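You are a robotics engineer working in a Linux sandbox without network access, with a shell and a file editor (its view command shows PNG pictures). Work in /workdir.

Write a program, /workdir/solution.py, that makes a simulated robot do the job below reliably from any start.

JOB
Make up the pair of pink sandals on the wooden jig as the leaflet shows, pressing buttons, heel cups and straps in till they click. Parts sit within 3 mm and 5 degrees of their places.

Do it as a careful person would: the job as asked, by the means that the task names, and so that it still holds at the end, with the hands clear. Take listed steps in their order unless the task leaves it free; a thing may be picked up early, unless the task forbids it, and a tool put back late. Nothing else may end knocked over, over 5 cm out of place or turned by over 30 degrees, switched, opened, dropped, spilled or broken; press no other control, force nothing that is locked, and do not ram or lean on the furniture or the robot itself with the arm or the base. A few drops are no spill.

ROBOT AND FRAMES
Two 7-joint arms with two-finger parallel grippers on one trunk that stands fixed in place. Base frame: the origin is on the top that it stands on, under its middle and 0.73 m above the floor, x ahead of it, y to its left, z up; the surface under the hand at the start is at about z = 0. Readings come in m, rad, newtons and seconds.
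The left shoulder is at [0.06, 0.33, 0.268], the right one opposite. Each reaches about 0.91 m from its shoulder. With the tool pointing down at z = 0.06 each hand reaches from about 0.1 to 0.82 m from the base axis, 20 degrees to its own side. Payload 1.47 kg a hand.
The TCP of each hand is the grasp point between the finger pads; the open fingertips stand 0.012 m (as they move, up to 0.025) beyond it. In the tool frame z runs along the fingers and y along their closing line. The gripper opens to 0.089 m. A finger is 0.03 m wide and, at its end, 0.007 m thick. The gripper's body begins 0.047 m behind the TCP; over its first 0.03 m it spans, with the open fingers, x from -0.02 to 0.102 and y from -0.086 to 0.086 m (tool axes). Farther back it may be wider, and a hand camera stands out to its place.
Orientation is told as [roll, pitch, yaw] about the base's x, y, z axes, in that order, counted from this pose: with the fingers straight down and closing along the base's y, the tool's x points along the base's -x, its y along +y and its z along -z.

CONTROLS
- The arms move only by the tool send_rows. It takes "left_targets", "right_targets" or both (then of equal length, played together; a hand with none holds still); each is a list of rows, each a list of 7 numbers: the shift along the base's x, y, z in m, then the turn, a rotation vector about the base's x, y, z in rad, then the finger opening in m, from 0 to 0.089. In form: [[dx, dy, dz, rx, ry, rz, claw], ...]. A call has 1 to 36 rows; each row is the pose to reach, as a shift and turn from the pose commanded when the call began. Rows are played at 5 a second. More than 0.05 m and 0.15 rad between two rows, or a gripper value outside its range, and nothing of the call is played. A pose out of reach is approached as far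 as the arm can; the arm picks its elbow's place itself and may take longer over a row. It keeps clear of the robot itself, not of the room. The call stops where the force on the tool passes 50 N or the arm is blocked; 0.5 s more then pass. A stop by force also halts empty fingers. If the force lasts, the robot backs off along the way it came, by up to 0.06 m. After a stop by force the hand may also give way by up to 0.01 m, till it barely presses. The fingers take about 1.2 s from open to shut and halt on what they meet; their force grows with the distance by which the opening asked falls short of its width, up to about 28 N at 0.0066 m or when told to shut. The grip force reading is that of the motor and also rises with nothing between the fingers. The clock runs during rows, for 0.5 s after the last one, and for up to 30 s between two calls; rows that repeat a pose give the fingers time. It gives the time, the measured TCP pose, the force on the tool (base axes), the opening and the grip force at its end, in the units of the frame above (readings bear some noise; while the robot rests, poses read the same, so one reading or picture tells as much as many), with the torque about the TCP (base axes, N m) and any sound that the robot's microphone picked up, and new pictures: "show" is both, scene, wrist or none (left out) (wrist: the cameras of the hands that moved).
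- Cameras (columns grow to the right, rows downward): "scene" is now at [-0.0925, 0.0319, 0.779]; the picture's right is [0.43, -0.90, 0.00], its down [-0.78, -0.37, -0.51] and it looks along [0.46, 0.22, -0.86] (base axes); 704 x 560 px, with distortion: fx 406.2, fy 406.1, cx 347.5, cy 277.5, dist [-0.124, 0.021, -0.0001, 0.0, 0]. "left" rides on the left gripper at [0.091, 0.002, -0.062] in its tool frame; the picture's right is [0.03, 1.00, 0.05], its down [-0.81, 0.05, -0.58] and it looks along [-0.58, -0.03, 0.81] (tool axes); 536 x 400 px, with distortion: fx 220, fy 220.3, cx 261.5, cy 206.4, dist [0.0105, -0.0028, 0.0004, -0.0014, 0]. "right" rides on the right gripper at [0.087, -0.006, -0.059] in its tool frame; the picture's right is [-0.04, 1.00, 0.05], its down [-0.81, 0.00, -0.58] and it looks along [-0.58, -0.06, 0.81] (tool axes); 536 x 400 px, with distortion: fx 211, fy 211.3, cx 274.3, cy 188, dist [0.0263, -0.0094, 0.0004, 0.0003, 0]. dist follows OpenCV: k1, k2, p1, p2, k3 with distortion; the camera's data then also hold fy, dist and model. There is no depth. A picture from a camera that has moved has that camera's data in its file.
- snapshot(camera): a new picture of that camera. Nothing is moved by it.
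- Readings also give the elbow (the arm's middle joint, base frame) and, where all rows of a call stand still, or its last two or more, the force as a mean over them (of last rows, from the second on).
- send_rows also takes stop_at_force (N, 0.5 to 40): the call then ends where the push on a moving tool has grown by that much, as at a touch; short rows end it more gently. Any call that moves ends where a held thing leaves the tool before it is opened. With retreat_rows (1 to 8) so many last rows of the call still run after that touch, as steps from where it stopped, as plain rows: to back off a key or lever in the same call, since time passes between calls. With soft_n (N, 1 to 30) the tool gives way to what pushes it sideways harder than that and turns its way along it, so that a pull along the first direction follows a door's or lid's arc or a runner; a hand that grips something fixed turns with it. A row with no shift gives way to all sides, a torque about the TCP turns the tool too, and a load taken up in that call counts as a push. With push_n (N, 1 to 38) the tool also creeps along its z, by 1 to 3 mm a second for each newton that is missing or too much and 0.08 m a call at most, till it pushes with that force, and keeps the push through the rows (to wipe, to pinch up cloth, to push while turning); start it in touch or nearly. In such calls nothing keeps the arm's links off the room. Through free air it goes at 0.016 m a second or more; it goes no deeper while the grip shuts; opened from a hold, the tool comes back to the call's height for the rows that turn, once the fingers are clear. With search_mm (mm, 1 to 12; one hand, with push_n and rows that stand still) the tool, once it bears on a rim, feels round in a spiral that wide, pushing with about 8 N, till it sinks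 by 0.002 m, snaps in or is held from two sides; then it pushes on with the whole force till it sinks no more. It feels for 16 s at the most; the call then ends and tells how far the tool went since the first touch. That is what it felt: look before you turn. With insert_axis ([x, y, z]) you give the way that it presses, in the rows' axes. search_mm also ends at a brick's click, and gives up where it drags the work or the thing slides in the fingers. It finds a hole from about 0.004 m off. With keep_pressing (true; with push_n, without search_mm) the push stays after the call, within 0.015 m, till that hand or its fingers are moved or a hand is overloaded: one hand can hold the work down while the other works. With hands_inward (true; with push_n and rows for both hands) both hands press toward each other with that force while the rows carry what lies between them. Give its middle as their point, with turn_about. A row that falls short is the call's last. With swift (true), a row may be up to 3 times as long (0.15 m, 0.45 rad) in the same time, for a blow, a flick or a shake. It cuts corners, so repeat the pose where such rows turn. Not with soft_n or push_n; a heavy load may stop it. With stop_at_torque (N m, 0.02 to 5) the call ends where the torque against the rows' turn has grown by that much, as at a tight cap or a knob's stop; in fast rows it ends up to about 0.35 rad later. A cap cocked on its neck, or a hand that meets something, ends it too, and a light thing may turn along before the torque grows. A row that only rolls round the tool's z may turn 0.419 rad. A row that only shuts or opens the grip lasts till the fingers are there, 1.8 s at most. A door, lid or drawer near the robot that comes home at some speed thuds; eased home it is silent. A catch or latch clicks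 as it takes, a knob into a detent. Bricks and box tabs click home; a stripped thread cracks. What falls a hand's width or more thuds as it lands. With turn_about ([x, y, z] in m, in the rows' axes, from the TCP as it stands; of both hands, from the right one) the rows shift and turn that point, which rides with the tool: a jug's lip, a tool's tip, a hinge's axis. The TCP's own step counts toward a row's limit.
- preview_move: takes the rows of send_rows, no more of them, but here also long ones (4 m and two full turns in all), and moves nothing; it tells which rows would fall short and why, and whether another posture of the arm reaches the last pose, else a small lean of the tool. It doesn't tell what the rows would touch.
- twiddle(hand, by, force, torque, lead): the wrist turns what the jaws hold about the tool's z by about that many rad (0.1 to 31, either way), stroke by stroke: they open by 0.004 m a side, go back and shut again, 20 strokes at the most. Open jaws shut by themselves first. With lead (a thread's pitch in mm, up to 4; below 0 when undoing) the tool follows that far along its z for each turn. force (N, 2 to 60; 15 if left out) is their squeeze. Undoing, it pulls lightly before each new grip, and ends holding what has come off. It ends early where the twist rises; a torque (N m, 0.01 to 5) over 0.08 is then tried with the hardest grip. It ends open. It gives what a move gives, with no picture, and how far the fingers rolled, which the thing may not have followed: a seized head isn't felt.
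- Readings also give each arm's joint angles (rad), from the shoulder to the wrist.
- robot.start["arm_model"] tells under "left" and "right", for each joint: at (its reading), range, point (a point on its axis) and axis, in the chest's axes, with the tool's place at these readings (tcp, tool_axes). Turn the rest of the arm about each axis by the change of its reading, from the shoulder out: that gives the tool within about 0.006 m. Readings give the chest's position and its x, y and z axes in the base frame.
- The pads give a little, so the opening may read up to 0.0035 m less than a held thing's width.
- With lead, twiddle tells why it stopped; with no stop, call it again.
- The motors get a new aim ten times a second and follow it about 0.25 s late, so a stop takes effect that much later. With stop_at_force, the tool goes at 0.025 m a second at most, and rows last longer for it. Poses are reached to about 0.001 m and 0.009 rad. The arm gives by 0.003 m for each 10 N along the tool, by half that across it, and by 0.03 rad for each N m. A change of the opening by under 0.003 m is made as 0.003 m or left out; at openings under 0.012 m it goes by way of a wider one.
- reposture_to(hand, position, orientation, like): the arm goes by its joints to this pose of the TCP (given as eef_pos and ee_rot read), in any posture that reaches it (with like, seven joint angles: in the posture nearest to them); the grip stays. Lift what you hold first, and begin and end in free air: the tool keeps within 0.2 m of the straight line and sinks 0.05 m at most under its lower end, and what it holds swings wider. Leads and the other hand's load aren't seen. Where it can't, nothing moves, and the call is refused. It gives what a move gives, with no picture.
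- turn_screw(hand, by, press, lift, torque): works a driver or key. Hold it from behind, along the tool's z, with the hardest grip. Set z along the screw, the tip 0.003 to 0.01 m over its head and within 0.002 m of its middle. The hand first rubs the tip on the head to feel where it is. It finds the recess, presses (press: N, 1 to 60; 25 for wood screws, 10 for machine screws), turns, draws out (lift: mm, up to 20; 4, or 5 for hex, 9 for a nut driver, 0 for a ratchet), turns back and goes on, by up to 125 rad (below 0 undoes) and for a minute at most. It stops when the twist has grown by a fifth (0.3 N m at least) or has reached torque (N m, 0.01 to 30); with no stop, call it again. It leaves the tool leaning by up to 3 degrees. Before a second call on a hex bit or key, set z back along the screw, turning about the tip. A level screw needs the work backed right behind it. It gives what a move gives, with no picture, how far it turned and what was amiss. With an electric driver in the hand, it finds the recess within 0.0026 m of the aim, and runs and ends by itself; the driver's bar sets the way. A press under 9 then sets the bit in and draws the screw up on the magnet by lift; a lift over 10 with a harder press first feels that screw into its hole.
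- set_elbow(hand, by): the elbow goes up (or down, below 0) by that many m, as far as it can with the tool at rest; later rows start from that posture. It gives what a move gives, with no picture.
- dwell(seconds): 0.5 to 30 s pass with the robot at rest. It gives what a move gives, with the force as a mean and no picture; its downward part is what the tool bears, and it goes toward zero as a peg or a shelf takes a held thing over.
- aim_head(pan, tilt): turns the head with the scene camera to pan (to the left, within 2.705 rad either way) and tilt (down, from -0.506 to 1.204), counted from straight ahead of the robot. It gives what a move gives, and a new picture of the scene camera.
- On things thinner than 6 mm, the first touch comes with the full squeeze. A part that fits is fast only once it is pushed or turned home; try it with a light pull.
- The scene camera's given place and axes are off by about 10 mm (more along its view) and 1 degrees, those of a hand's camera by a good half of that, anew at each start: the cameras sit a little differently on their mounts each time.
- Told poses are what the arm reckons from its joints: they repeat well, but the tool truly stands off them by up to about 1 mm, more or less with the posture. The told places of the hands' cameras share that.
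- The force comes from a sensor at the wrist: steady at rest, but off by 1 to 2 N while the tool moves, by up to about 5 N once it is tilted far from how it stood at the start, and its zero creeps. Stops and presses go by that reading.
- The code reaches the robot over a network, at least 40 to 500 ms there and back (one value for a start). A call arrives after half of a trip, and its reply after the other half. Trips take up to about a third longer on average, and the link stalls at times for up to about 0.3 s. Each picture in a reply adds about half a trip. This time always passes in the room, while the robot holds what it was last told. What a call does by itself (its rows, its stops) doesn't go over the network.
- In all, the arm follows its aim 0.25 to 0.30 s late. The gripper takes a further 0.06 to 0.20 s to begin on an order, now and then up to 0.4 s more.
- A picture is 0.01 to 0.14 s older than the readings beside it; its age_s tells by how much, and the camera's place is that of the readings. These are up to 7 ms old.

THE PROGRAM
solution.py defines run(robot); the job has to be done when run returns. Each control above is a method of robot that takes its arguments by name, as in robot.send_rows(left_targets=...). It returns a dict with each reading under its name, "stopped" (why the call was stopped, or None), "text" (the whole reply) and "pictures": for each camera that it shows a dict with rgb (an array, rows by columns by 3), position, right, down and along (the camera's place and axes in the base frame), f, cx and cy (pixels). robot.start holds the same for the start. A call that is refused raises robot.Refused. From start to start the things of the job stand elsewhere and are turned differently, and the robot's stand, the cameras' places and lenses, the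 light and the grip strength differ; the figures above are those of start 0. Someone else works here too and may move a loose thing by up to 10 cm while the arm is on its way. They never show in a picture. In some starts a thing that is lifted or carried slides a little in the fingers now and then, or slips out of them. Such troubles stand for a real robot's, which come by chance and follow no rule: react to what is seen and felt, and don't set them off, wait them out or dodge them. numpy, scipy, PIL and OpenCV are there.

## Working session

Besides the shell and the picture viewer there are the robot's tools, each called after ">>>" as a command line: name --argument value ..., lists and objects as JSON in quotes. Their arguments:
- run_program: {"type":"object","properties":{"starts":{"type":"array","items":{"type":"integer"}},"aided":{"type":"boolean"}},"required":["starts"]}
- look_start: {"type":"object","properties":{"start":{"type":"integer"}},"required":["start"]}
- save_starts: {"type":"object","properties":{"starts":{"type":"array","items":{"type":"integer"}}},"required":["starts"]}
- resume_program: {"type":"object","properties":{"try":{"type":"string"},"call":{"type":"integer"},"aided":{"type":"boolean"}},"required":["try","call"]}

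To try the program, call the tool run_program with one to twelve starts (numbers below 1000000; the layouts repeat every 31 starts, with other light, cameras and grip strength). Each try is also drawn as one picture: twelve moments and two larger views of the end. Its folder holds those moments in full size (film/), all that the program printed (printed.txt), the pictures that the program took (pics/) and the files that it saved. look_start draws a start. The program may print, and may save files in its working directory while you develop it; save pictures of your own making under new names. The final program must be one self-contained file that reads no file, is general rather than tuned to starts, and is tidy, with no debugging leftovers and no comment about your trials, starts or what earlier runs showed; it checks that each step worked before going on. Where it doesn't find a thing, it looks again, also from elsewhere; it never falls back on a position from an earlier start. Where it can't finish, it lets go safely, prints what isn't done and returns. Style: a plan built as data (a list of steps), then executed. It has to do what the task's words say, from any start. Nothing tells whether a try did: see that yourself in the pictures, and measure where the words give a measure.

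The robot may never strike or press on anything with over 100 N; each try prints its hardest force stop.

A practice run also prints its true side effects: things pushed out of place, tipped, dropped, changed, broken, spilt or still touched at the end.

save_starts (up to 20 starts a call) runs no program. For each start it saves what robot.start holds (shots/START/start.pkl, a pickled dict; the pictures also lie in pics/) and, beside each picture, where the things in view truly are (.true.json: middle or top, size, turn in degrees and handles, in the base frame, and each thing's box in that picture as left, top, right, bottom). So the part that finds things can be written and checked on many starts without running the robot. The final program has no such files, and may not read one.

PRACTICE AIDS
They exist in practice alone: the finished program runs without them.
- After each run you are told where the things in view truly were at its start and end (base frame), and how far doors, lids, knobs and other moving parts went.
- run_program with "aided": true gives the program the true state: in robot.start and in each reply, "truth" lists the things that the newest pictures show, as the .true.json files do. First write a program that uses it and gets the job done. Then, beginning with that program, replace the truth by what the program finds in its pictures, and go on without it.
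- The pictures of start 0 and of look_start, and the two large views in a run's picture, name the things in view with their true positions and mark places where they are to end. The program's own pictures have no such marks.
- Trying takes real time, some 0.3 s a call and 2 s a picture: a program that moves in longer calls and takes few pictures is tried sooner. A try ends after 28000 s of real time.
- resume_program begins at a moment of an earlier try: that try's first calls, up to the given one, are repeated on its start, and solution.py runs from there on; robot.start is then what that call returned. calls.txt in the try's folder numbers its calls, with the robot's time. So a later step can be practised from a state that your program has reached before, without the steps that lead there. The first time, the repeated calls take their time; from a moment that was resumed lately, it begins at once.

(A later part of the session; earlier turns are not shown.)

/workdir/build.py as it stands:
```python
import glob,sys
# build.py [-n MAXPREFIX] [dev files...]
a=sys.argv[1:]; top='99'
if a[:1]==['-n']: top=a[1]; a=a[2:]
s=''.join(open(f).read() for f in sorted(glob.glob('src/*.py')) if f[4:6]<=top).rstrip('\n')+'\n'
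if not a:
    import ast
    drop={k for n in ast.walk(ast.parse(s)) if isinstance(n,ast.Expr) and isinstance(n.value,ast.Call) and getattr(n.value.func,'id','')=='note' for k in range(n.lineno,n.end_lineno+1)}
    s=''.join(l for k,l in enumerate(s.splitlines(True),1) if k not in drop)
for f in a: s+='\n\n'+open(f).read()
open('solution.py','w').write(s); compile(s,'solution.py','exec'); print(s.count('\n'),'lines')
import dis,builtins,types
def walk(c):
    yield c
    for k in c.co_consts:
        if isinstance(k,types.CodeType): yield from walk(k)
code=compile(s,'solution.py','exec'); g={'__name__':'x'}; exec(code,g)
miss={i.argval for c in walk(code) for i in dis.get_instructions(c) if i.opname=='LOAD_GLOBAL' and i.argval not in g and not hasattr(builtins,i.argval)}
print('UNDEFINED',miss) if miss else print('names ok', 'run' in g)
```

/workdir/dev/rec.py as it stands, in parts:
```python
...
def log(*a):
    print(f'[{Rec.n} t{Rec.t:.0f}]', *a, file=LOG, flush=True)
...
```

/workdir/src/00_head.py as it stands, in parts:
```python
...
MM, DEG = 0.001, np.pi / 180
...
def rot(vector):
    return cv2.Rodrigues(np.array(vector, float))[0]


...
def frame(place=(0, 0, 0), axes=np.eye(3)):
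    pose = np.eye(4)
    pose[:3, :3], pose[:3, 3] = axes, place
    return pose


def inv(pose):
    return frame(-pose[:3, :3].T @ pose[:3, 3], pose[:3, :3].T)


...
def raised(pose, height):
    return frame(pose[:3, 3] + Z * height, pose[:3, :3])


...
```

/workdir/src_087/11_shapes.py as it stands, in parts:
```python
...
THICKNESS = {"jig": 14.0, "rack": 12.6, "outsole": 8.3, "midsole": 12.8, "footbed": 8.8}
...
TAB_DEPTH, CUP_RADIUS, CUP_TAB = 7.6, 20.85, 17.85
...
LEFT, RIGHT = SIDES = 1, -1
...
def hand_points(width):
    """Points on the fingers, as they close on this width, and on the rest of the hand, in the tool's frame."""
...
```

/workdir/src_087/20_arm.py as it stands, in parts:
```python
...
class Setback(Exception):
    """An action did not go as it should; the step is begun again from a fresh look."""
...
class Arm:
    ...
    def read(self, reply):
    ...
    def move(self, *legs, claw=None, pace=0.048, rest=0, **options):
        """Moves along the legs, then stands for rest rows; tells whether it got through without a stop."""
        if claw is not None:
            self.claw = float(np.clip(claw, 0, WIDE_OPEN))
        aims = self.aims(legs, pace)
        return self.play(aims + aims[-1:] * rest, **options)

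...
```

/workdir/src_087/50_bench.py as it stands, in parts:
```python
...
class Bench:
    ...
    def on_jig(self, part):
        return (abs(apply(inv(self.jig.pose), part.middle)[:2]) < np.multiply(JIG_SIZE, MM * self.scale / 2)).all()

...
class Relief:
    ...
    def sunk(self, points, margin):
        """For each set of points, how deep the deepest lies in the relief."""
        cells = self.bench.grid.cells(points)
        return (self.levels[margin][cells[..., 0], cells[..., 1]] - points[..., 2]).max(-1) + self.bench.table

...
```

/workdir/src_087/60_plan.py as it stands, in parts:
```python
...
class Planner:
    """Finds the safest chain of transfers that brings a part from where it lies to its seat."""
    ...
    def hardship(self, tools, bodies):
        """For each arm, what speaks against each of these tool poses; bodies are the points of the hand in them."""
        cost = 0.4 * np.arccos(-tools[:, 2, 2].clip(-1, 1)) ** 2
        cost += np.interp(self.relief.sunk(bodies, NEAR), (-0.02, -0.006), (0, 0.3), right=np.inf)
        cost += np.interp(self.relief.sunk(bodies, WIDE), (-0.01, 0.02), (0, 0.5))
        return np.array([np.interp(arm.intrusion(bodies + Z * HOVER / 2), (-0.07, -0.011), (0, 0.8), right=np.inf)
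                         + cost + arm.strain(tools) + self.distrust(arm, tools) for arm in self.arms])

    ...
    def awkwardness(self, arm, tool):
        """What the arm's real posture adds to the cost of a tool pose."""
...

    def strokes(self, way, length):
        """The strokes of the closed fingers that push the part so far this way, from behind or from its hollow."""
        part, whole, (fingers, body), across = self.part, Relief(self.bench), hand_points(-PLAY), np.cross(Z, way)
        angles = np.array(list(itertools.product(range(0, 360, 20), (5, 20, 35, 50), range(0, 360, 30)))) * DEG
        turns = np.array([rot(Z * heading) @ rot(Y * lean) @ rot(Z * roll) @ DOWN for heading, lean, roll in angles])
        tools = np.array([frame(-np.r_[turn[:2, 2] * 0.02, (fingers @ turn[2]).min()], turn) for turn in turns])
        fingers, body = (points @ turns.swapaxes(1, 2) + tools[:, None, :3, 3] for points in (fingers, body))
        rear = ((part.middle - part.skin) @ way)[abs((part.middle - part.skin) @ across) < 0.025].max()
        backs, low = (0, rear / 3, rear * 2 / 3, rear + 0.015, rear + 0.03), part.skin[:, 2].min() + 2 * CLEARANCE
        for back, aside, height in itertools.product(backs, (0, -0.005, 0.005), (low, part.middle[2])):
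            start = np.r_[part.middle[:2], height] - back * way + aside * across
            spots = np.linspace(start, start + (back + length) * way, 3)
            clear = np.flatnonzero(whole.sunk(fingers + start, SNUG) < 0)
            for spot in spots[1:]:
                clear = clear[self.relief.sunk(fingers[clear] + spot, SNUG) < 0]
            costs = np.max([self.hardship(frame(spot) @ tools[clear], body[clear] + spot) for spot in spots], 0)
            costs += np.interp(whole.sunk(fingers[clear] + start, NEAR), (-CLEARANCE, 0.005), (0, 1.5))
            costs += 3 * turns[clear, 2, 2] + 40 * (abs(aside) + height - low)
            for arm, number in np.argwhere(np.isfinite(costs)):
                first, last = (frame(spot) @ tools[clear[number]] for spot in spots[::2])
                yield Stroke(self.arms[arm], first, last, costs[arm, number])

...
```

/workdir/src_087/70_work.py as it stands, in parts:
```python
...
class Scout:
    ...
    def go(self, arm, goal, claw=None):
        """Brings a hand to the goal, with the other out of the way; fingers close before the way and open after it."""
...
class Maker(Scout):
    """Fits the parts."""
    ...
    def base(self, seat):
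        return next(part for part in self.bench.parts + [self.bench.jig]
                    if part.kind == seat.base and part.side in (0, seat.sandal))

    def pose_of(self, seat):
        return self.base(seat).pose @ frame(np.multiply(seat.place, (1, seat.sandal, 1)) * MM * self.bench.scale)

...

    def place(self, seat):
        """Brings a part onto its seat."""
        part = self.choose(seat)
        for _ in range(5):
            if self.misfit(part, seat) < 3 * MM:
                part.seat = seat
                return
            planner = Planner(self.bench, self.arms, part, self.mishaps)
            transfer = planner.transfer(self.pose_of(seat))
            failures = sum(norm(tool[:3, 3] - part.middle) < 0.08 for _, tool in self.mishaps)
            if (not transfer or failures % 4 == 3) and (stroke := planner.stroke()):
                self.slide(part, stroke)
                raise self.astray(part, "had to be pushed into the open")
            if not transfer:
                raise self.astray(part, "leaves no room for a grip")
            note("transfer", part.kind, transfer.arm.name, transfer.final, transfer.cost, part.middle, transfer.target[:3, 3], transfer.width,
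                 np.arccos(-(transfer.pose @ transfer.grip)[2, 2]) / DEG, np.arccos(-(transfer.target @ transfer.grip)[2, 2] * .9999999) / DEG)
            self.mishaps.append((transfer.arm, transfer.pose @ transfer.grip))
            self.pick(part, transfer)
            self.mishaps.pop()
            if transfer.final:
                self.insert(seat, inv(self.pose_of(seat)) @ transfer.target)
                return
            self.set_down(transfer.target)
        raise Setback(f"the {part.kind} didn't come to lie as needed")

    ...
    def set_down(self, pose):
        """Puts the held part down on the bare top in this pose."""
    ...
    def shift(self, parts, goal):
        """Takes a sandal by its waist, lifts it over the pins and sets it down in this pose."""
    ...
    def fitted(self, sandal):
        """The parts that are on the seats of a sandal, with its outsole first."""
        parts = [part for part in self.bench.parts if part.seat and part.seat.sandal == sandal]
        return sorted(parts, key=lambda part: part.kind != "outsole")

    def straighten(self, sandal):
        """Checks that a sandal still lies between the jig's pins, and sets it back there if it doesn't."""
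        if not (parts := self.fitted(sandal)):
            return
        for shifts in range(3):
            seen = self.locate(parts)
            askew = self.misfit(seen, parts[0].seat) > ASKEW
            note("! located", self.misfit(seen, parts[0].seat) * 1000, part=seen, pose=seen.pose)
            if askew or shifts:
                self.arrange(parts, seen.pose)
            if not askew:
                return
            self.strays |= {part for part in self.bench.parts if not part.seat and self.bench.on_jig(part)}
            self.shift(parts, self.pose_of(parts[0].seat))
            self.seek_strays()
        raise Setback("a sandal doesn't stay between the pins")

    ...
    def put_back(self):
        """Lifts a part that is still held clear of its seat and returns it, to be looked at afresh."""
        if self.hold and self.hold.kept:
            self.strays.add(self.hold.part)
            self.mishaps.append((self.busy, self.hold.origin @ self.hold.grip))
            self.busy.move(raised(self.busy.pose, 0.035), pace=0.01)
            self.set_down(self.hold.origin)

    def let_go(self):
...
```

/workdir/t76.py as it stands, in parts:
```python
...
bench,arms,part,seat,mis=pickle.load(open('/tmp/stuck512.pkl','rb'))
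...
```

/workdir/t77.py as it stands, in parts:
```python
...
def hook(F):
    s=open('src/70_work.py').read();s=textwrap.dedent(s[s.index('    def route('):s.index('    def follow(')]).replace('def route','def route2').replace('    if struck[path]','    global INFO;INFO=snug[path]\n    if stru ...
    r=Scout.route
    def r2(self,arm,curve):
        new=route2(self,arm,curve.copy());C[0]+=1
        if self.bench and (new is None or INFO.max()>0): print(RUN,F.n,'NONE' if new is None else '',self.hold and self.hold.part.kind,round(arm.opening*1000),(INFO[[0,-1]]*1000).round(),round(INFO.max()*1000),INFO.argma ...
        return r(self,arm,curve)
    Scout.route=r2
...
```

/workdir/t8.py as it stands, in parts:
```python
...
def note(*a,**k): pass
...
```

View /workdir/v/a.png

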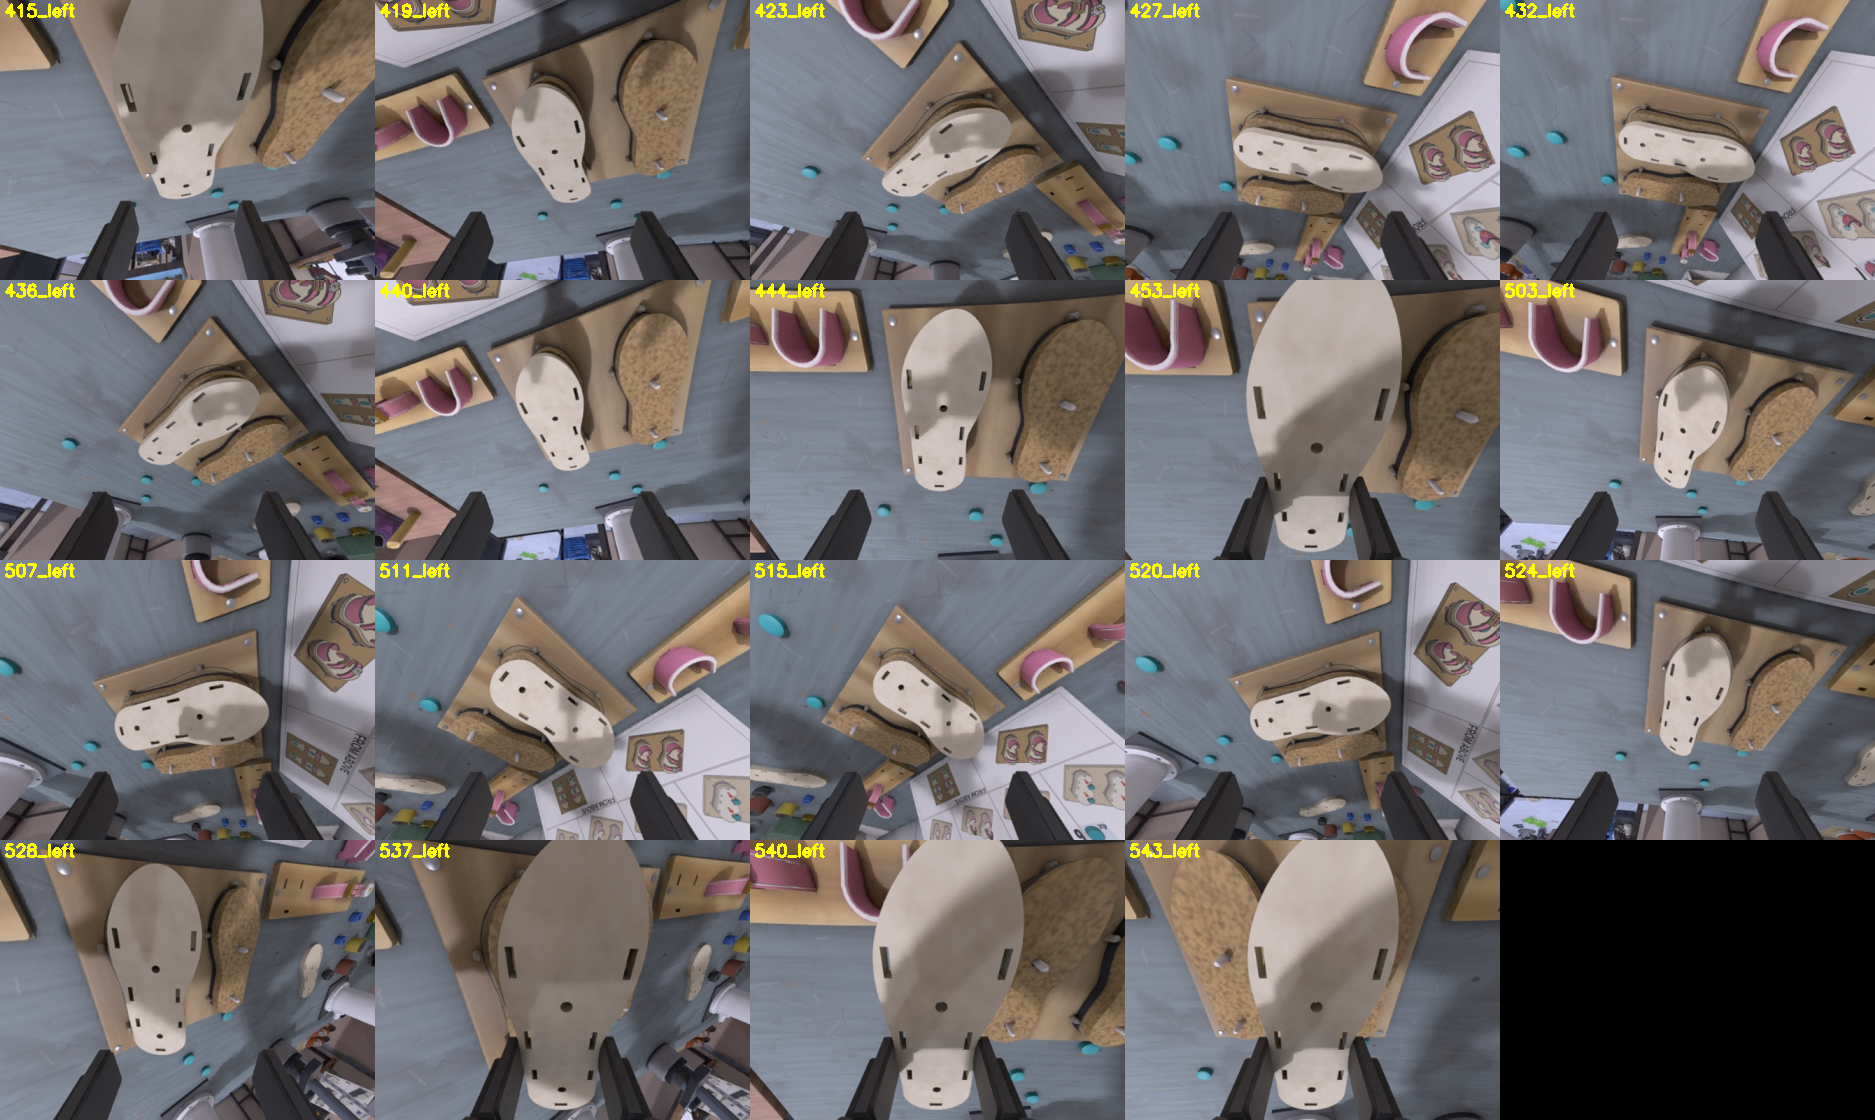

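View /workdir/v/b.png

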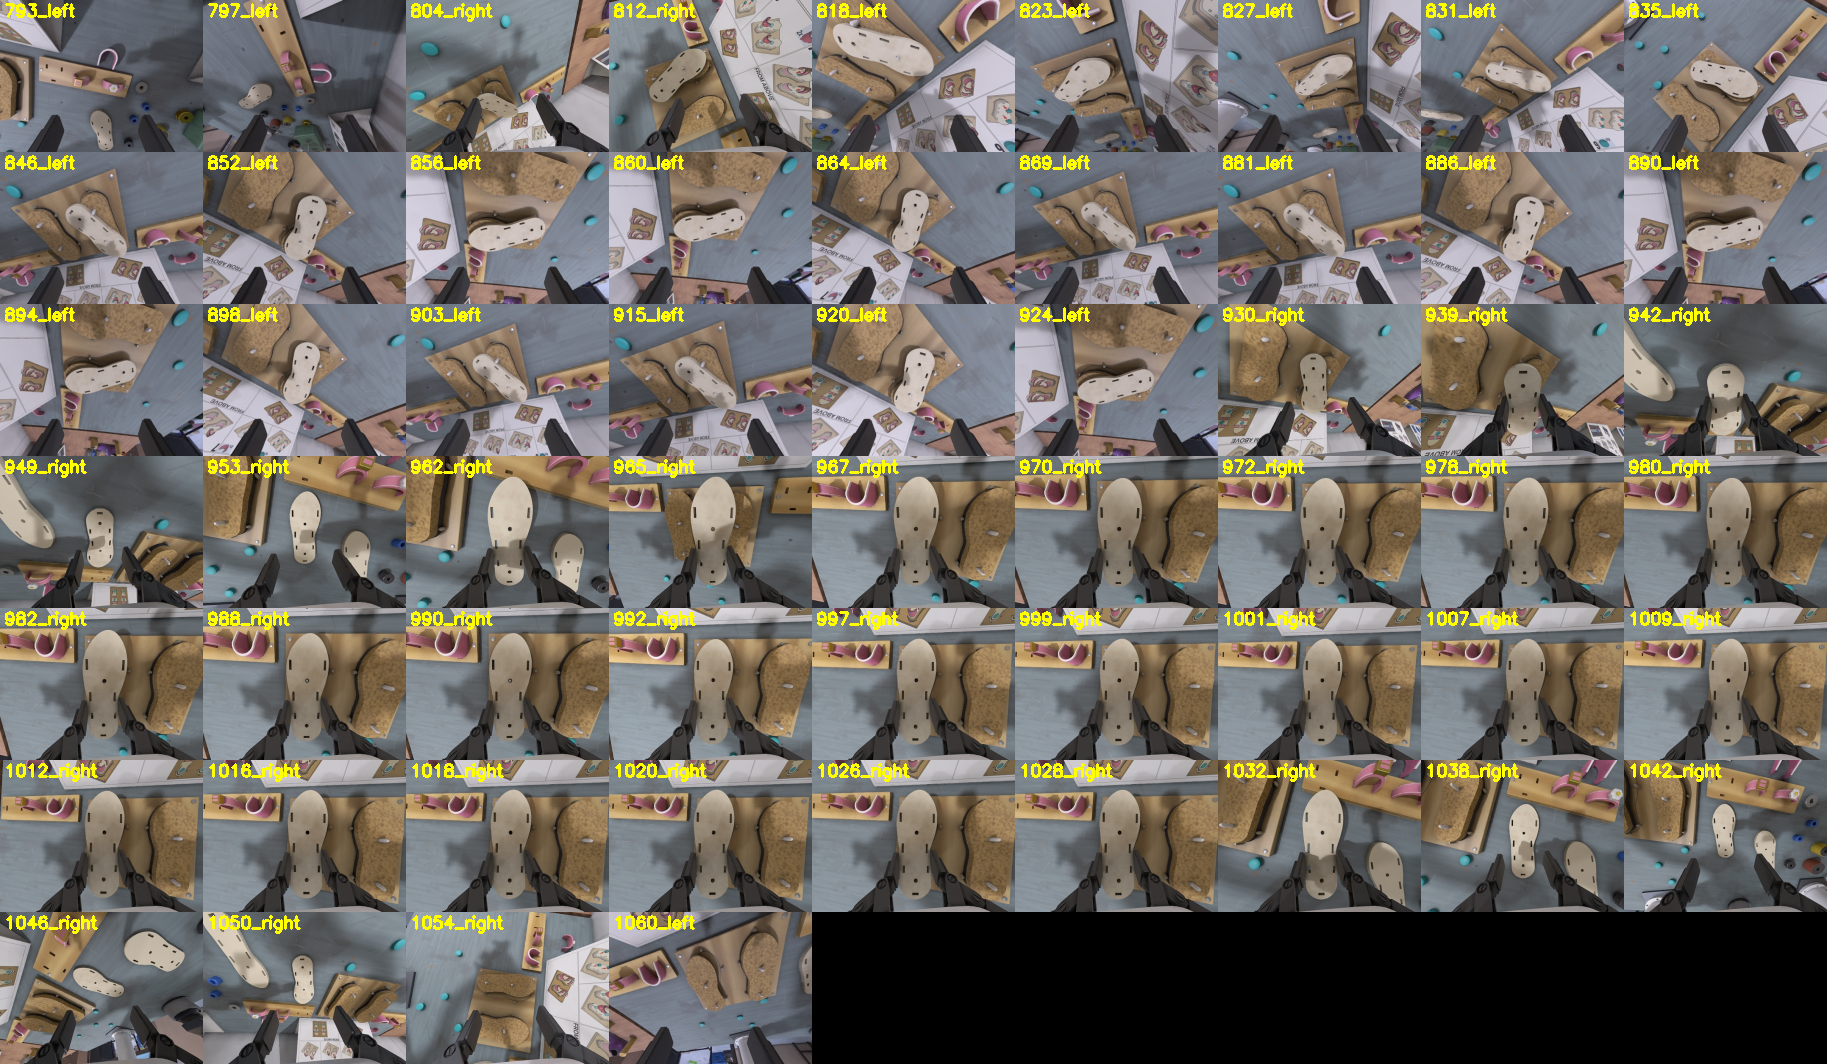

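```bash
cd /workdir && grep -n "^RESTS" -A6 src/*.py; grep -n "def hand_points" -A14 src/*.py; grep -n "PIN_HEIGHT" src/11_shapes.py | head -2; sed -n '/def stroke(self)/,$p' src/60_plan.py; cat dev/rec.py | head -50; head -c 300 dev/model.py; python pc.py 087_start244 295 309
```

```text
src/40_find.py:7:RESTS = {"outsole": [Z], "midsole": [Z, -Z], "footbed": [Z, -Z], "heel cup": [Z, X, -X, unit((-0.44, 0, -0.9))],
src/40_find.py-8-         **dict.fromkeys(("button", *STRAPS), [Z, X, -Z])}
src/40_find.py-9-# The heights and leans at which soles are looked for: flat on the bench, propped on other things, overturned.
src/40_find.py-10-LEVELS = [(0.01, [0 * X])] + [(height, [0 * X, .25 * X, -.25 * X, .17 * Y, -.17 * Y]) for height in (.022, .036, .05)]
src/40_find.py-11-LEVELS += [(height, np.outer((2.45, -2.45, 2.2, -2.2, 2.7, -2.7), X)) for height in (.03, .045)]
src/40_find.py-12-LEVELS += [(height, np.outer((np.pi, 2.9, -2.9), X)) for height in (.01, .03)]
src/40_find.py-13-
src/11_shapes.py:121:def hand_points(width):
src/11_shapes.py-122-    """Points on the fingers, as they close on this width, and on the rest of the hand, in the tool's frame."""
src/11_shapes.py-123-    tip, inner, play = fingertip(width) / MM, width / MM / 2, PLAY / MM
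src/11_shapes.py-124-
src/11_shapes.py-125-    def section(back, thickness, across, along):
src/11_shapes.py-126-        return [(x, sign * (inner + y), tip - back) for sign in (1, -1)
src/11_shapes.py-127-                for y in np.linspace(play + thickness, 1, across) for x in np.linspace(-15, 15, along)]
src/11_shapes.py-128-
src/11_shapes.py-129-    fingers = section(0, 7.5, 4, 9) + section(8, 8.5, 3, 3) + section(18, 10, 3, 3) + section(30, 17, 3, 3)
src/11_shapes.py-130-    body = section(41, 28, 2, 3) + section(52, 41, 3, 3) + section(68, 41, 1, 3)
src/11_shapes.py-131-    body += oblong(0, 0, -47, 40, 60) + oblong(0, 0, -72, 60, 100) + oblong(0, 0, -100, 40, 130)
src/11_shapes.py-132-    body += [point for z in (-95, -130, -170, -210, -250, -295) for point in circle(0, 0, z, 42, 8)]
src/11_shapes.py-133-    body += oblong(93, 0, -48, 26, 32) + oblong(103, 0, -72, 36, 32) + [(93, 0, -45), (70, 0, -75)]
src/11_shapes.py-134-    return np.array(fingers) * MM, np.array(body) * MM
src/11_shapes.py-135-
12:PINS, PIN_HEIGHT = [(-91.5, 1), (-61.7, 32), (-61.7, -30.5), (36.5, 39.3), (36.5, -39.3), (92, -4)], 11
49:    pins = [("unseen", [circle(x, (y + SANDAL_OFFSET) * side, z, 3, 6) for z in (top, top + PIN_HEIGHT)])
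    def stroke(self):
        """The best stroke that slides the part to where it is easier to take, however it turns; or None."""
        part, strokes = self.part, []
        for heading, length in itertools.product(np.arange(0, 360, 30) * DEG, (0.03, 0.06)):
            way = rot(Z * heading) @ X
            if self.relief.sunk(np.vstack([part.skin + share * length * way for share in (0.5, 1)]), SNUG) < 0.005:
                onward = np.mean([min(self.taking(nudged(part.pose, np.r_[length * way, 0, 0, yaw])).min(), 4)
                                  for yaw in (-0.6, 0, 0.6)])
                strokes += [stroke._replace(cost=stroke.cost + onward) for stroke in self.strokes(way, length)]
        return next((stroke for stroke in sorted(strokes, key=lambda stroke: stroke.cost)[:200]
                     if max(self.awkwardness(stroke.arm, tool) for tool in (stroke.first, stroke.last)) < 0.8), None)


import pickle, time, traceback
np.set_printoptions(suppress=True, precision=2, linewidth=200)
LOG = open('log.txt', 'w')
def log(*a):
    print(f'[{Rec.n} t{Rec.t:.0f}]', *a, file=LOG, flush=True)
class Rec:
    n = 0; t = 0
    def __init__(s, r):
        s.r = r; s.start = r.start; s.Refused = r.Refused; s.f = open('rec.pkl', 'wb'); pickle.dump(('start', {}, dict(r.start)), s.f); Rec.truth = r.start.get('truth'); Rec.last = r.start
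    def __getattr__(s, name):
        def call(**kw):
            try: r = getattr(s.r, name)(**kw)
            except s.r.Refused as e:
                pickle.dump((name, kw, str(e)), s.f); log('REFUSED', name, str(e)); raise
            Rec.n += 1; Rec.t = r.get('t', Rec.t); pickle.dump((name, kw, dict(r)), s.f); s.f.flush()
            if r.get('pictures'): Rec.truth = r.get('truth')
            if 't' in r:
                Rec.last = r
                extra = [l for l in r['text'].split('\n') if not l.startswith(('t:', 'left_', 'right_', 'chest', 'head', 'stops so', 'left joints', 'right joints'))]
                if extra: log('  >', ' | '.join(extra)[:260])
            elif name == 'preview_move' and 'short' in r['text']: log('  >', r['text'][:200])
            return r
        return call
MODEL=b'gASVyAwAAAAAAAB9lCiMCWFybV9tb2RlbJR9lCiMBGxlZnSUfZQojAJhdJRdlChHv/dww0waisZHv9Elb/wRXfZHv7L9deIEbHZHQABldTo+wC9Hv5RgqmTC+DhHP/W9Zid8RcxHP/nBacI7eVNljAVyYW5nZZRdlChdlChHwAhvRJEpiJBHQAhvRJEpiJBlXZQoR8AAMlb/wRXfR0AAedXko4MnZV2UKEfACG9EkSmIkEdACG9EkSmIkGVdlChHv6rO7g88s+VHQAlFvAGjbi9lXZQoR8AIb0SR
 265 359.4 PIC 295_left [0.5396, 0.3018, 0.1333] [-0.4463, 0.1064, -0.8886] | 266 360.5 send; 267 363.4 send; 
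 268 363.5 PIC 298_left [0.5387, 0.3009, 0.1151] [-0.4454, 0.1061, -0.889] | 269 364.8 send; 
 270 364.9 PIC 300_left [0.5389, 0.3009, 0.1151] [-0.4455, 0.106, -0.889] | 271 365.9 send; 272 367.1 send; 273 368.9 send; 
 274 369.0 PIC 304_left [0.5384, 0.3017, 0.1647] [-0.4497, 0.1047, -0.887] | 275 369.3 prev; 276 370.4 send; 277 371.6 send; 
 278 371.7 PIC 309_left [0.603, 0.3033, 0.2017] [-0.5723, 0.0303, -0.8195] | 279 371.9 prev; 280 374.1 send; 281 374.9 send; 
```

```bash
cd /workdir && python - <<'E'
def sub(f,a,b):
    s=open(f).read(); assert s.count(a)==1,(f,a,s.count(a)); open(f,'w').write(s.replace(a,b))
sub('src/60_plan.py','''    def strokes(self, way, length):''','''    def refuge(self, hold):
        """The stage on which the held part is best left; if there is none, the pose that it was taken from."""
        stages = np.reshape(self.stages(), (-1, 4, 4))
        tools = stages @ hold.grip
        fingers, bodies = (points @ tools[:, :3, :3].swapaxes(1, 2) + tools[:, None, :3, 3]
                           for points in hand_points(hold.width))
        costs = self.hardship(tools, bodies)[self.arms.index(hold.arm)]
        costs += np.interp(self.relief.sunk(fingers, NEAR), (0, 0.014), (0, 3), right=np.inf)
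        return next((stages[k] for k in np.argsort(costs)
                     if np.isfinite(costs[k]) and self.awkwardness(hold.arm, tools[k]) < 0.8), hold.origin)

    def strokes(self, way, length):''')
W='src/70_work.py'
sub(W,'''    def place(self, seat):
''','''    def covers(self, part):
        """Whether a part is a loose sole that lies on the jig and hides what has been fitted there."""
        return part.kind in ("midsole", "footbed") and not part.seat and self.bench.on_jig(part)

    def place(self, seat):
''')
sub(W,'''            planner = Planner(self.bench, self.arms, part, self.mishaps)
            transfer = planner''','''            planner, covering = Planner(self.bench, self.arms, part, self.mishaps), self.covers(part)
            transfer = planner''')
sub(W,'''            if transfer.final:
                self.insert(seat, inv(self.pose_of(seat)) @ transfer.target)
                return
            self.set_down(transfer.target)
''','''            if transfer.final and not covering:
                self.insert(seat, inv(self.pose_of(seat)) @ transfer.target)
                return
            self.set_down(planner.refuge(self.hold) if transfer.final else transfer.target)
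            if covering:
                self.straighten(seat.sandal)
''')
sub(W,'''        if not (parts := self.fitted(sandal)):
            return
''','''        if not (parts := self.fitted(sandal)) or any(map(self.covers, self.bench.parts)):
            return
''')
sub(W,'''        """Lifts a part that is still held clear of its seat and returns it, to be looked at afresh."""
        if self.hold and self.hold.kept:
            self.strays.add(self.hold.part)
            self.mishaps.append((self.busy, self.hold.origin @ self.hold.grip))
            self.busy.move(raised(self.busy.pose, 0.035), pace=0.01)
            self.set_down(self.hold.origin)
''','''        """Lifts a part that is still held clear of its seat and returns it to the bench, to be looked at afresh."""
        if (hold := self.hold) and hold.kept:
            self.strays.add(hold.part)
            self.mishaps.append((hold.arm, hold.origin @ hold.grip))
            hold.arm.move(raised(hold.arm.pose, 0.035), pace=0.01)
            hold.part.pose = hold.origin
            if self.bench.on_jig(hold.part):
                hold.part.pose = Planner(self.bench, self.arms, hold.part, self.mishaps).refuge(hold)
            self.set_down(hold.part.pose)
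''')
E
cat > dev/stack3.py <<'E'
# the whole stack is displaced right after a sole is let go; small parts are set on the jig and made to miss
JUMPS = {("midsole", LEFT): (5, 7, 10), ("footbed", LEFT): (-3, -8, -9), ("footbed", RIGHT): (4, -9, 18)}
_insert, _verify, _state = Maker.insert, Maker.verify, {}
def insert(self, seat, twist):
    _state['seat'] = seat
    key = ('miss', seat.kind)
    if seat.kind in ('button', 'heel cup') and _state.setdefault(key, 0) < 2:
        _state[key] += 1
        if _state[key] == 1:
            log('##### leave on the footbed'); self.set_down(self.base(seat).pose @ frame((0.055, 0, (THICKNESS['footbed'] + TAB_DEPTH * (seat.kind != 'button')) * MM * self.bench.scale)) @ twist)
        raise Setback('##### made to miss')
    try: _insert(self, seat, twist)
    finally: _state['seat'] = None
def verify(self, arm, part, least, slack=1):
    seat = _state.get('seat')
    if seat and (seat.kind, seat.sandal) in JUMPS:
        dx, dy, yaw = JUMPS.pop((seat.kind, seat.sandal)); here, claw = arm.pose, arm.claw
        old = [(p, p.pose) for p in self.bench.parts]; part.seat = seat; parts = self.fitted(seat.sandal)
        log('##### jump', dx, dy, yaw); self.shift(parts, self.pose_of(parts[0].seat) @ frame((dx * MM, dy * MM, 0), rot(Z * yaw * DEG)))
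        self.go(arm, here, claw); part.seat = None
        for p, pose in old: p.pose = pose
    _verify(self, arm, part, least, slack)
Maker.insert, Maker.verify = insert, verify
PLAN = PLAN[:16]
E
python build.py dev/rec.py dev/full.py dev/stack3.py
```

```text
2308 lines
names ok True
```

>>> run_program --starts '[244,231,222,226]' --aided true

```text
start 244: the program ran to its end; ended at 1188 s after 975 calls; force stops 0; side effects: none; picture: runs/096_start244/film.png
truly, at the start (base frame, m): left black outsole middle [0.433, 0.44, 0.013], turned -23.0 degrees; left cork midsole middle [0.298, 0.004, 0.001], turned 167.0 degrees; left cream footbed middle [0.48, 0.616, -0.001], turned -26.0 degrees; right black outsole middle [0.291, 0.101, 0.013], turned -23.0 degrees; right cork midsole middle [0.458, 0.529, 0.001], turned 163.0 degrees; right cream footbed middle [0.278, -0.098, -0.001], turned 10.0 degrees; teal cushion button middle [0.3, 0.461, -0.001], turned -19.0 degrees; teal cushion button middle [0.182, 0.265, -0.001], turned 148.0 degrees; pink heel cup middle [0.583, 0.416, 0.02], turned -13.0 degrees; pink buckle strap middle [0.607, 0.497, 0.026], turned -13.0 degrees; pink flower strap middle [0.741, 0.479, 0.005], turned 164.0 degrees; teal cushion button middle [0.314, 0.189, -0.001], turned 161.0 degrees; teal cushion button middle [0.261, 0.294, -0.001], turned 139.0 degrees; pink heel cup middle [0.54, -0.114, 0.016], turned 164.0 degrees; pink buckle strap middle [0.484, -0.039, 0.026], turned -13.0 degrees; pink flower strap middle [0.463, -0.129, 0.02], turned -13.0 degrees
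truly, at the end (base frame, m): left black outsole middle [0.476, 0.308, 0.027], turned -13.0 degrees; left cork midsole middle [0.476, 0.309, 0.025], turned -13.0 degrees; left cream footbed middle [0.476, 0.308, 0.036], turned -12.0 degrees; right black outsole middle [0.447, 0.188, 0.027], turned -13.0 degrees; right cork midsole middle [0.447, 0.188, 0.025], turned -14.0 degrees; right cream footbed middle [0.448, 0.188, 0.036], turned -13.0 degrees; teal cushion button middle [0.389, 0.201, 0.046], turned -6.0 degrees; teal cushion button middle [0.494, 0.305, 0.046], turned -178.0 degrees; pink heel cup middle [0.419, 0.321, 0.054], turned -12.0 degrees; pink buckle strap middle [0.607, 0.497, 0.026], turned -13.0 degrees; pink flower strap middle [0.741, 0.479, 0.005], turned 164.0 degrees; teal cushion button middle [0.465, 0.183, 0.046], turned -100.0 degrees; teal cushion button middle [0.418, 0.322, 0.046], turned -101.0 degrees; pink heel cup middle [0.54, -0.114, 0.016], turned 164.0 degrees; pink buckle strap middle [0.484, -0.039, 0.026], turned -13.0 degrees; pink flower strap middle [0.463, -0.129, 0.02], turned -13.0 degrees
Both sandals are made up.

start 231: the program ran to its end; ended at 1362 s after 1040 calls; force stops 0; side effects: none; picture: runs/096_start231/film.png
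truly, at the start (base frame, m): left black outsole middle [0.196, 0.169, 0.011], turned 12.0 degrees; left cork midsole middle [0.279, 0.322, 0.0], turned -1.0 degrees; left cream footbed middle [0.208, 0.464, -0.002], turned -83.0 degrees; right black outsole middle [0.343, -0.171, 0.011], turned 8.0 degrees; right cork midsole middle [0.14, -0.192, 0.0], turned 23.0 degrees; right cream footbed middle [0.358, -0.357, -0.002], turned 14.0 degrees; teal cushion button middle [0.316, -0.256, -0.002], turned 81.0 degrees; teal cushion button middle [0.207, -0.015, -0.002], turned -95.0 degrees; pink heel cup middle [0.53, 0.365, 0.013], turned 164.0 degrees; pink buckle strap middle [0.413, 0.329, 0.022], turned 8.0 degrees; pink flower strap middle [0.3, 0.42, 0.003], turned -158.0 degrees; teal cushion button middle [0.14, -0.096, -0.002], turned 76.0 degrees; teal cushion button middle [0.252, -0.081, -0.002], turned 117.0 degrees; pink heel cup middle [0.473, -0.14, 0.017], turned 8.0 degrees; pink buckle strap middle [0.64, -0.263, 0.002], turned 25.0 degrees; pink flower strap middle [0.403, -0.255, 0.003], turned -123.0 degrees
truly, at the end (base frame, m): left black outsole middle [0.358, 0.1, 0.024], turned 7.0 degrees; left cork midsole middle [0.357, 0.1, 0.021], turned 8.0 degrees; left cream footbed middle [0.357, 0.1, 0.032], turned 7.0 degrees; right black outsole middle [0.375, -0.011, 0.024], turned 8.0 degrees; right cork midsole middle [0.374, -0.01, 0.021], turned 8.0 degrees; right cream footbed middle [0.374, -0.01, 0.032], turned 8.0 degrees; teal cushion button middle [0.32, -0.019, 0.041], turned -83.0 degrees; teal cushion button middle [0.303, 0.094, 0.041], turned -161.0 degrees; pink heel cup middle [0.303, 0.094, 0.049], turned 7.0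 degrees; pink buckle strap middle [0.413, 0.329, 0.022], turned 8.0 degrees; pink flower strap middle [0.3, 0.42, 0.003], turned -158.0 degrees; teal cushion button middle [0.392, -0.009, 0.041], turned -158.0 degrees; teal cushion button middle [0.375, 0.103, 0.041], turned -159.0 degrees; pink heel cup middle [0.473, -0.14, 0.017], turned 8.0 degrees; pink buckle strap middle [0.64, -0.263, 0.002], turned 25.0 degrees; pink flower strap middle [0.403, -0.255, 0.003], turned -123.0 degrees
Both sandals are made up.

start 222: the program ran to its end; ended at 1430 s after 1214 calls; force stops 0; side effects: none; picture: runs/096_start222/film.png
truly, at the start (base frame, m): left black outsole middle [0.334, 0.156, 0.011], turned -13.0 degrees; left cork midsole middle [0.338, 0.272, 0.0], turned 11.0 degrees; left cream footbed middle [0.35, 0.379, -0.002], turned -18.0 degrees; right black outsole middle [0.244, -0.197, 0.011], turned -18.0 degrees; right cork midsole middle [0.137, -0.019, 0.0], turned -111.0 degrees; right cream footbed middle [0.234, -0.369, -0.002], turned -20.0 degrees; teal cushion button middle [0.147, 0.116, -0.002], turned 88.0 degrees; teal cushion button middle [0.164, 0.283, -0.002], turned -115.0 degrees; pink heel cup middle [0.722, 0.269, 0.013], turned 72.0 degrees; pink buckle strap middle [0.624, 0.207, 0.003], turned -174.0 degrees; pink flower strap middle [0.547, 0.313, 0.018], turned -13.0 degrees; teal cushion button middle [0.185, -0.261, -0.002], turned -156.0 degrees; teal cushion button middle [0.256, -0.046, -0.002], turned 108.0 degrees; pink heel cup middle [0.457, -0.366, 0.013], turned -49.0 degrees; pink buckle strap middle [0.534, -0.444, 0.003], turned -174.0 degrees; pink flower strap middle [0.292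, -0.29, 0.003], turned -161.0 degrees
truly, at the end (base frame, m): left black outsole middle [0.397, 0.034, 0.024], turned -12.0 degrees; left cork midsole middle [0.398, 0.034, 0.022], turned -13.0 degrees; left cream footbed middle [0.397, 0.034, 0.033], turned -12.0 degrees; right black outsole middle [0.373, -0.078, 0.024], turned -13.0 degrees; right cork midsole middle [0.372, -0.078, 0.022], turned -13.0 degrees; right cream footbed middle [0.372, -0.078, 0.033], turned -13.0 degrees; teal cushion button middle [0.343, 0.046, 0.042], turned -62.0 degrees; teal cushion button middle [0.415, 0.031, 0.042], turned 109.0 degrees; pink heel cup middle [0.343, 0.047, 0.05], turned -12.0 degrees; pink buckle strap middle [0.624, 0.207, 0.003], turned -174.0 degrees; pink flower strap middle [0.547, 0.313, 0.018], turned -13.0 degrees; teal cushion button middle [0.318, -0.066, 0.042], turned -77.0 degrees; teal cushion button middle [0.389, -0.083, 0.042], turned -171.0 degrees; pink heel cup middle [0.457, -0.366, 0.013], turned -49.0 degrees; pink buckle strap middle [0.534, -0.444, 0.003], turned -174.0 degrees; pink flower strap middle [0.292, -0.29, 0.003], turned -161.0 degrees
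Both sandals are made up.

start 226: the program ran to its end; ended at 1239 s after 1032 calls; force stops 0; side effects: none; picture: runs/096_start226/film.png
truly, at the start (base frame, m): left black outsole middle [0.299, 0.581, 0.011], turned -4.0 degrees; left cork midsole middle [0.237, 0.675, 0.0], turned -14.0 degrees; left cream footbed middle [0.409, 0.782, -0.002], turned 0.0 degrees; right black outsole middle [0.338, 0.217, 0.011], turned -8.0 degrees; right cork midsole middle [0.296, 0.092, 0.0], turned -1.0 degrees; right cream footbed middle [0.281, 0.008, -0.002], turned -18.0 degrees; teal cushion button middle [0.232, 0.381, -0.002], turned -136.0 degrees; teal cushion button middle [0.141, 0.491, -0.002], turned 3.0 degrees; pink heel cup middle [0.711, 0.641, 0.013], turned -81.0 degrees; pink buckle strap middle [0.616, 0.615, 0.002], turned 165.0 degrees; pink flower strap middle [0.635, 0.774, 0.003], turned 25.0 degrees; teal cushion button middle [0.172, 0.37, -0.002], turned 144.0 degrees; teal cushion button middle [0.177, 0.304, -0.002], turned -39.0 degrees; pink heel cup middle [0.474, 0.182, 0.018], turned -8.0 degrees; pink buckle strap middle [0.619, 0.065, 0.002], turned -69.0 degrees; pink flower strap middle [0.457, 0.016, 0.018], turned -8.0 degrees
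truly, at the end (base frame, m): left black outsole middle [0.427, 0.443, 0.024], turned -8.0 degrees; left cork midsole middle [0.427, 0.443, 0.022], turned -7.0 degrees; left cream footbed middle [0.426, 0.443, 0.033], turned -8.0 degrees; right black outsole middle [0.412, 0.329, 0.024], turned -7.0 degrees; right cork midsole middle [0.411, 0.329, 0.022], turned -7.0 degrees; right cream footbed middle [0.411, 0.33, 0.033], turned -7.0 degrees; teal cushion button middle [0.444, 0.441, 0.042], turned -148.0 degrees; teal cushion button middle [0.371, 0.451, 0.042], turned 173.0 degrees; pink heel cup middle [0.371, 0.451, 0.05], turned -8.0 degrees; pink buckle strap middle [0.616, 0.615, 0.002], turned 165.0 degrees; pink flower strap middle [0.635, 0.774, 0.003], turned 25.0 degrees; teal cushion button middle [0.429, 0.327, 0.042], turned 169.0 degrees; teal cushion button middle [0.356, 0.336, 0.042], turned 132.0 degrees; pink heel cup middle [0.474, 0.182, 0.018], turned -8.0 degrees; pink buckle strap middle [0.619, 0.065, 0.002], turned -69.0 degrees; pink flower strap middle [0.457, 0.016, 0.018], turned -8.0 degrees
Both sandals are made up.
```

```bash
cd /workdir; for s in 244 231 222 226; do echo "== $s"; grep -E '#####|PRINT|! located|! miss|Traceback|Error' runs/096_start$s/log.txt | cut -c1-130; done
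```

```text
== 244
[171 t244] ##### jump 5 7 10
[184 t261] PRINT Setback: the midsole wasn't where it was expected
[230 t310] ! located 17.757 vs truth [-0.29 -0.07 -0.3 ] 12
[253 t351] ! located 0.749 vs truth [-0.46 -0.19  0.31] 0
[346 t458] ##### jump -3 -8 -9
[359 t477] PRINT Setback: the footbed wasn't where it was expected
[406 t524] ! located 16.978 vs truth [-0.56 -0.11  1.09] 11
[428 t562] ! located 1.245 vs truth [-0.16  0.39  1.21] 0
[485 t622] ##### jump 4 -9 18
[500 t643] PRINT Setback: the footbed wasn't where it was expected
[546 t692] ! located 1.982 vs truth [-1.09 -0.16  1.17] 0
[592 t740] ##### leave on the footbed
[601 t751] PRINT Setback: ##### made to miss
[614 t768] ! located 1.645 vs truth [ 0.35 -0.51  1.47] 0
[627 t784] PRINT Setback: ##### made to miss
[661 t819] ! located 1.887 vs truth [ 0.27 -0.54  1.59] 0
[866 t1085] ##### leave on the footbed
[875 t1094] PRINT Setback: ##### made to miss
[887 t1104] ! located 1.97 vs truth [ 0.46 -0.25  1.77] 0
[900 t1117] PRINT Setback: ##### made to miss
[934 t1148] ! located 2.099 vs truth [ 0.41 -0.51  1.84] 0
[975 t1188] PRINT Both sandals are made up.
== 231
[190 t286] ##### jump 5 7 10
[203 t304] PRINT Setback: the midsole wasn't where it was expected
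[251 t359] ! located 16.182 vs truth [ 0.    0.29 -0.02] 12
[274 t397] ! located 1.353 vs truth [-0.35  0.08  0.78] 0
[411 t580] ##### jump -3 -8 -9
[426 t601] PRINT Setback: the footbed wasn't where it was expected
[472 t656] ! located 1.097 vs truth [-0.43  0.58  0.87] 0
[537 t738] ##### jump 4 -9 18
[550 t758] PRINT Setback: the footbed wasn't where it was expected
[598 t816] ! located 19.772 vs truth [-0.71 -0.07  1.34] 4
[622 t859] ! located 0.599 vs truth [-0.37  0.16  0.48] 0
[672 t925] ##### leave on the footbed
[681 t936] PRINT Setback: ##### made to miss
[693 t946] ! located 1.611 vs truth [-0.34  0.32  1.12] 0
[706 t962] PRINT Setback: ##### made to miss
[741 t998] ! located 1.651 vs truth [-0.14  0.1   1.4 ] 0
[884 t1169] ##### leave on the footbed
[896 t1186] PRINT Setback: ##### made to miss
[908 t1197] ! located 1.613 vs truth [-0.28 -0.04  1.64] 0
[924 t1220] PRINT Setback: ##### made to miss
[961 t1265] ! located 1.103 vs truth [-0.26 -0.55  0.81] 0
[966 t1271] PRINT Setback: the heel cup wasn't where it was expected
[993 t1301] ! located 1.311 vs truth [-0.21 -0.6   1.01] 0
[1040 t1362] PRINT Both sandals are made up.
== 222
[196 t250] PRINT Setback: stopped in row 6 (right hand): the held thing left the tool; the commanded pose is now the measured one
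[223 t274] ! located 1.006 vs truth [-0.77  0.3   0.1 ] 0
[250 t301] ##### jump 5 7 10
[263 t320] PRINT Setback: the midsole wasn't where it was expected
[311 t369] ! located 17.296 vs truth [-0.45 -0.21  0.7 ] 12
[332 t396] ! located 1.02 vs truth [-0.19  0.29  0.3 ] 0
[360 t426] ! miss midsole (0, 0)
[433 t514] ##### jump -3 -8 -9
[446 t532] PRINT Setback: the footbed wasn't where it was expected
[492 t577] ! located 15.807 vs truth [-0.1   0.74 -0.24] 11
[513 t606] ! located 2.34 vs truth [0.07 0.63 1.32] 0
[553 t654] PRINT Setback: stopped in row 3 (right hand): the held thing left the tool; the commanded pose is now the measured one
[576 t675] ! located 2.293 vs truth [-1.15  0.67  1.13] 0
[628 t743] ##### jump 4 -9 18
[641 t762] PRINT Setback: the footbed wasn't where it was expected
[687 t807] ! located 19.062 vs truth [-0.64  0.49 -0.07] 4
[709 t839] ! located 1.6 vs truth [-0.96  0.45  0.68] 0
[781 t933] ##### leave on the footbed
[790 t945] PRINT Setback: ##### made to miss
[802 t954] ! located 1.599 vs truth [-0.25  0.57  1.09] 0
[815 t968] PRINT Setback: ##### made to miss
[849 t1000] ! located 1.623 vs truth [-0.35  0.56  0.97] 0
[1041 t1231] ##### leave on the footbed
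[1050 t1242] PRINT Setback: ##### made to miss
[1062 t1252] ! located 2.216 vs truth [-0.05  0.03  1.4 ] 0
[1081 t1280] PRINT Setback: ##### made to miss
[1115 t1316] ! located 2.16 vs truth [-0.1  -0.1   1.37] 0
[1133 t1336] PRINT Setback: the heel cup has slid too deep between the fingers
[1167 t1374] ! located 2.014 vs truth [-0.16 -0.1   1.34] 0
[1214 t1430] PRINT Both sandals are made up.
== 226
[127 t165] PRINT Setback: the outsole wasn't where it was expected
[230 t276] ##### jump 5 7 10
[243 t294] PRINT Setback: the midsole wasn't where it was expected
[289 t343] ! located 17.052 vs truth [-0.58 -0.15  0.31] 12
[312 t389] ! located 1.441 vs truth [0.07 0.07 0.98] 0
[401 t487] ##### jump -3 -8 -9
[414 t505] PRINT Setback: the footbed wasn't where it was expected
[460 t554] ! located 16.501 vs truth [-0.14  0.48  0.76] 11
[481 t592] ! located 2.448 vs truth [-0.12  0.02  1.71] 0
[543 t656] ##### jump 4 -9 18
[593 t717] ##### leave on the footbed
[602 t731] PRINT Setback: ##### made to miss
[614 t741] ! located 1.978 vs truth [-0.66 -0.6   1.74] 0
[627 t756] PRINT Setback: ##### made to miss
[661 t787] ! located 1.76 vs truth [-0.65 -0.7   1.62] 0
[908 t1108] ##### leave on the footbed
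[917 t1118] PRINT Setback: the heel cup wasn't where it was expected
[941 t1141] ! located 2.302 vs truth [-0.14  0.28  1.83] 0
[954 t1157] PRINT Setback: ##### made to miss
[988 t1188] ! located 2.404 vs truth [-0.54  0.04  1.79] 0
[1032 t1238] PRINT Both sandals are made up.
```

```bash
cd /workdir && python build.py && cp solution.py final_097.py && rm -rf src_097 && cp -r src src_097 && diff final_087.py final_097.py; awk 'length>120' solution.py | wc -l; grep -c "note(" solution.py
```

```text
2209 lines
names ok True
1535a1536,1546
>     def refuge(self, hold):
>         """The stage on which the held part is best left; if there is none, the pose that it was taken from."""
>         stages = np.reshape(self.stages(), (-1, 4, 4))
>         tools = stages @ hold.grip
>         fingers, bodies = (points @ tools[:, :3, :3].swapaxes(1, 2) + tools[:, None, :3, 3]
>                            for points in hand_points(hold.width))
>         costs = self.hardship(tools, bodies)[self.arms.index(hold.arm)]
>         costs += np.interp(self.relief.sunk(fingers, NEAR), (0, 0.014), (0, 3), right=np.inf)
>         return next((stages[k] for k in np.argsort(costs)
>                      if np.isfinite(costs[k]) and self.awkwardness(hold.arm, tools[k]) < 0.8), hold.origin)
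> 
1832a1844,1847
>     def covers(self, part):
>         """Whether a part is a loose sole that lies on the jig and hides what has been fitted there."""
>         return part.kind in ("midsole", "footbed") and not part.seat and self.bench.on_jig(part)
> 
1840c1855
<             planner = Planner(self.bench, self.arms, part, self.mishaps)
---
>             planner, covering = Planner(self.bench, self.arms, part, self.mishaps), self.covers(part)
1851c1866
<             if transfer.final:
---
>             if transfer.final and not covering:
1854c1869,1871
<             self.set_down(transfer.target)
---
>             self.set_down(planner.refuge(self.hold) if transfer.final else transfer.target)
>             if covering:
>                 self.straighten(seat.sandal)
2079c2096
<         if not (parts := self.fitted(sandal)):
---
>         if not (parts := self.fitted(sandal)) or any(map(self.covers, self.bench.parts)):
2110,2115c2127,2135
<         """Lifts a part that is still held clear of its seat and returns it, to be looked at afresh."""
<         if self.hold and self.hold.kept:
<             self.strays.add(self.hold.part)
<             self.mishaps.append((self.busy, self.hold.origin @ self.hold.grip))
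<             self.busy.move(raised(self.busy.pose, 0.035), pace=0.01)
<             self.set_down(self.hold.origin)
---
>         """Lifts a part that is still held clear of its seat and returns it to the bench, to be looked at afresh."""
>         if (hold := self.hold) and hold.kept:
>             self.strays.add(hold.part)
>             self.mishaps.append((hold.arm, hold.origin @ hold.grip))
>             hold.arm.move(raised(hold.arm.pose, 0.035), pace=0.01)
>             hold.part.pose = hold.origin
>             if self.bench.on_jig(hold.part):
>                 hold.part.pose = Planner(self.bench, self.arms, hold.part, self.mishaps).refuge(hold)
>             self.set_down(hold.part.pose)
0
0
```

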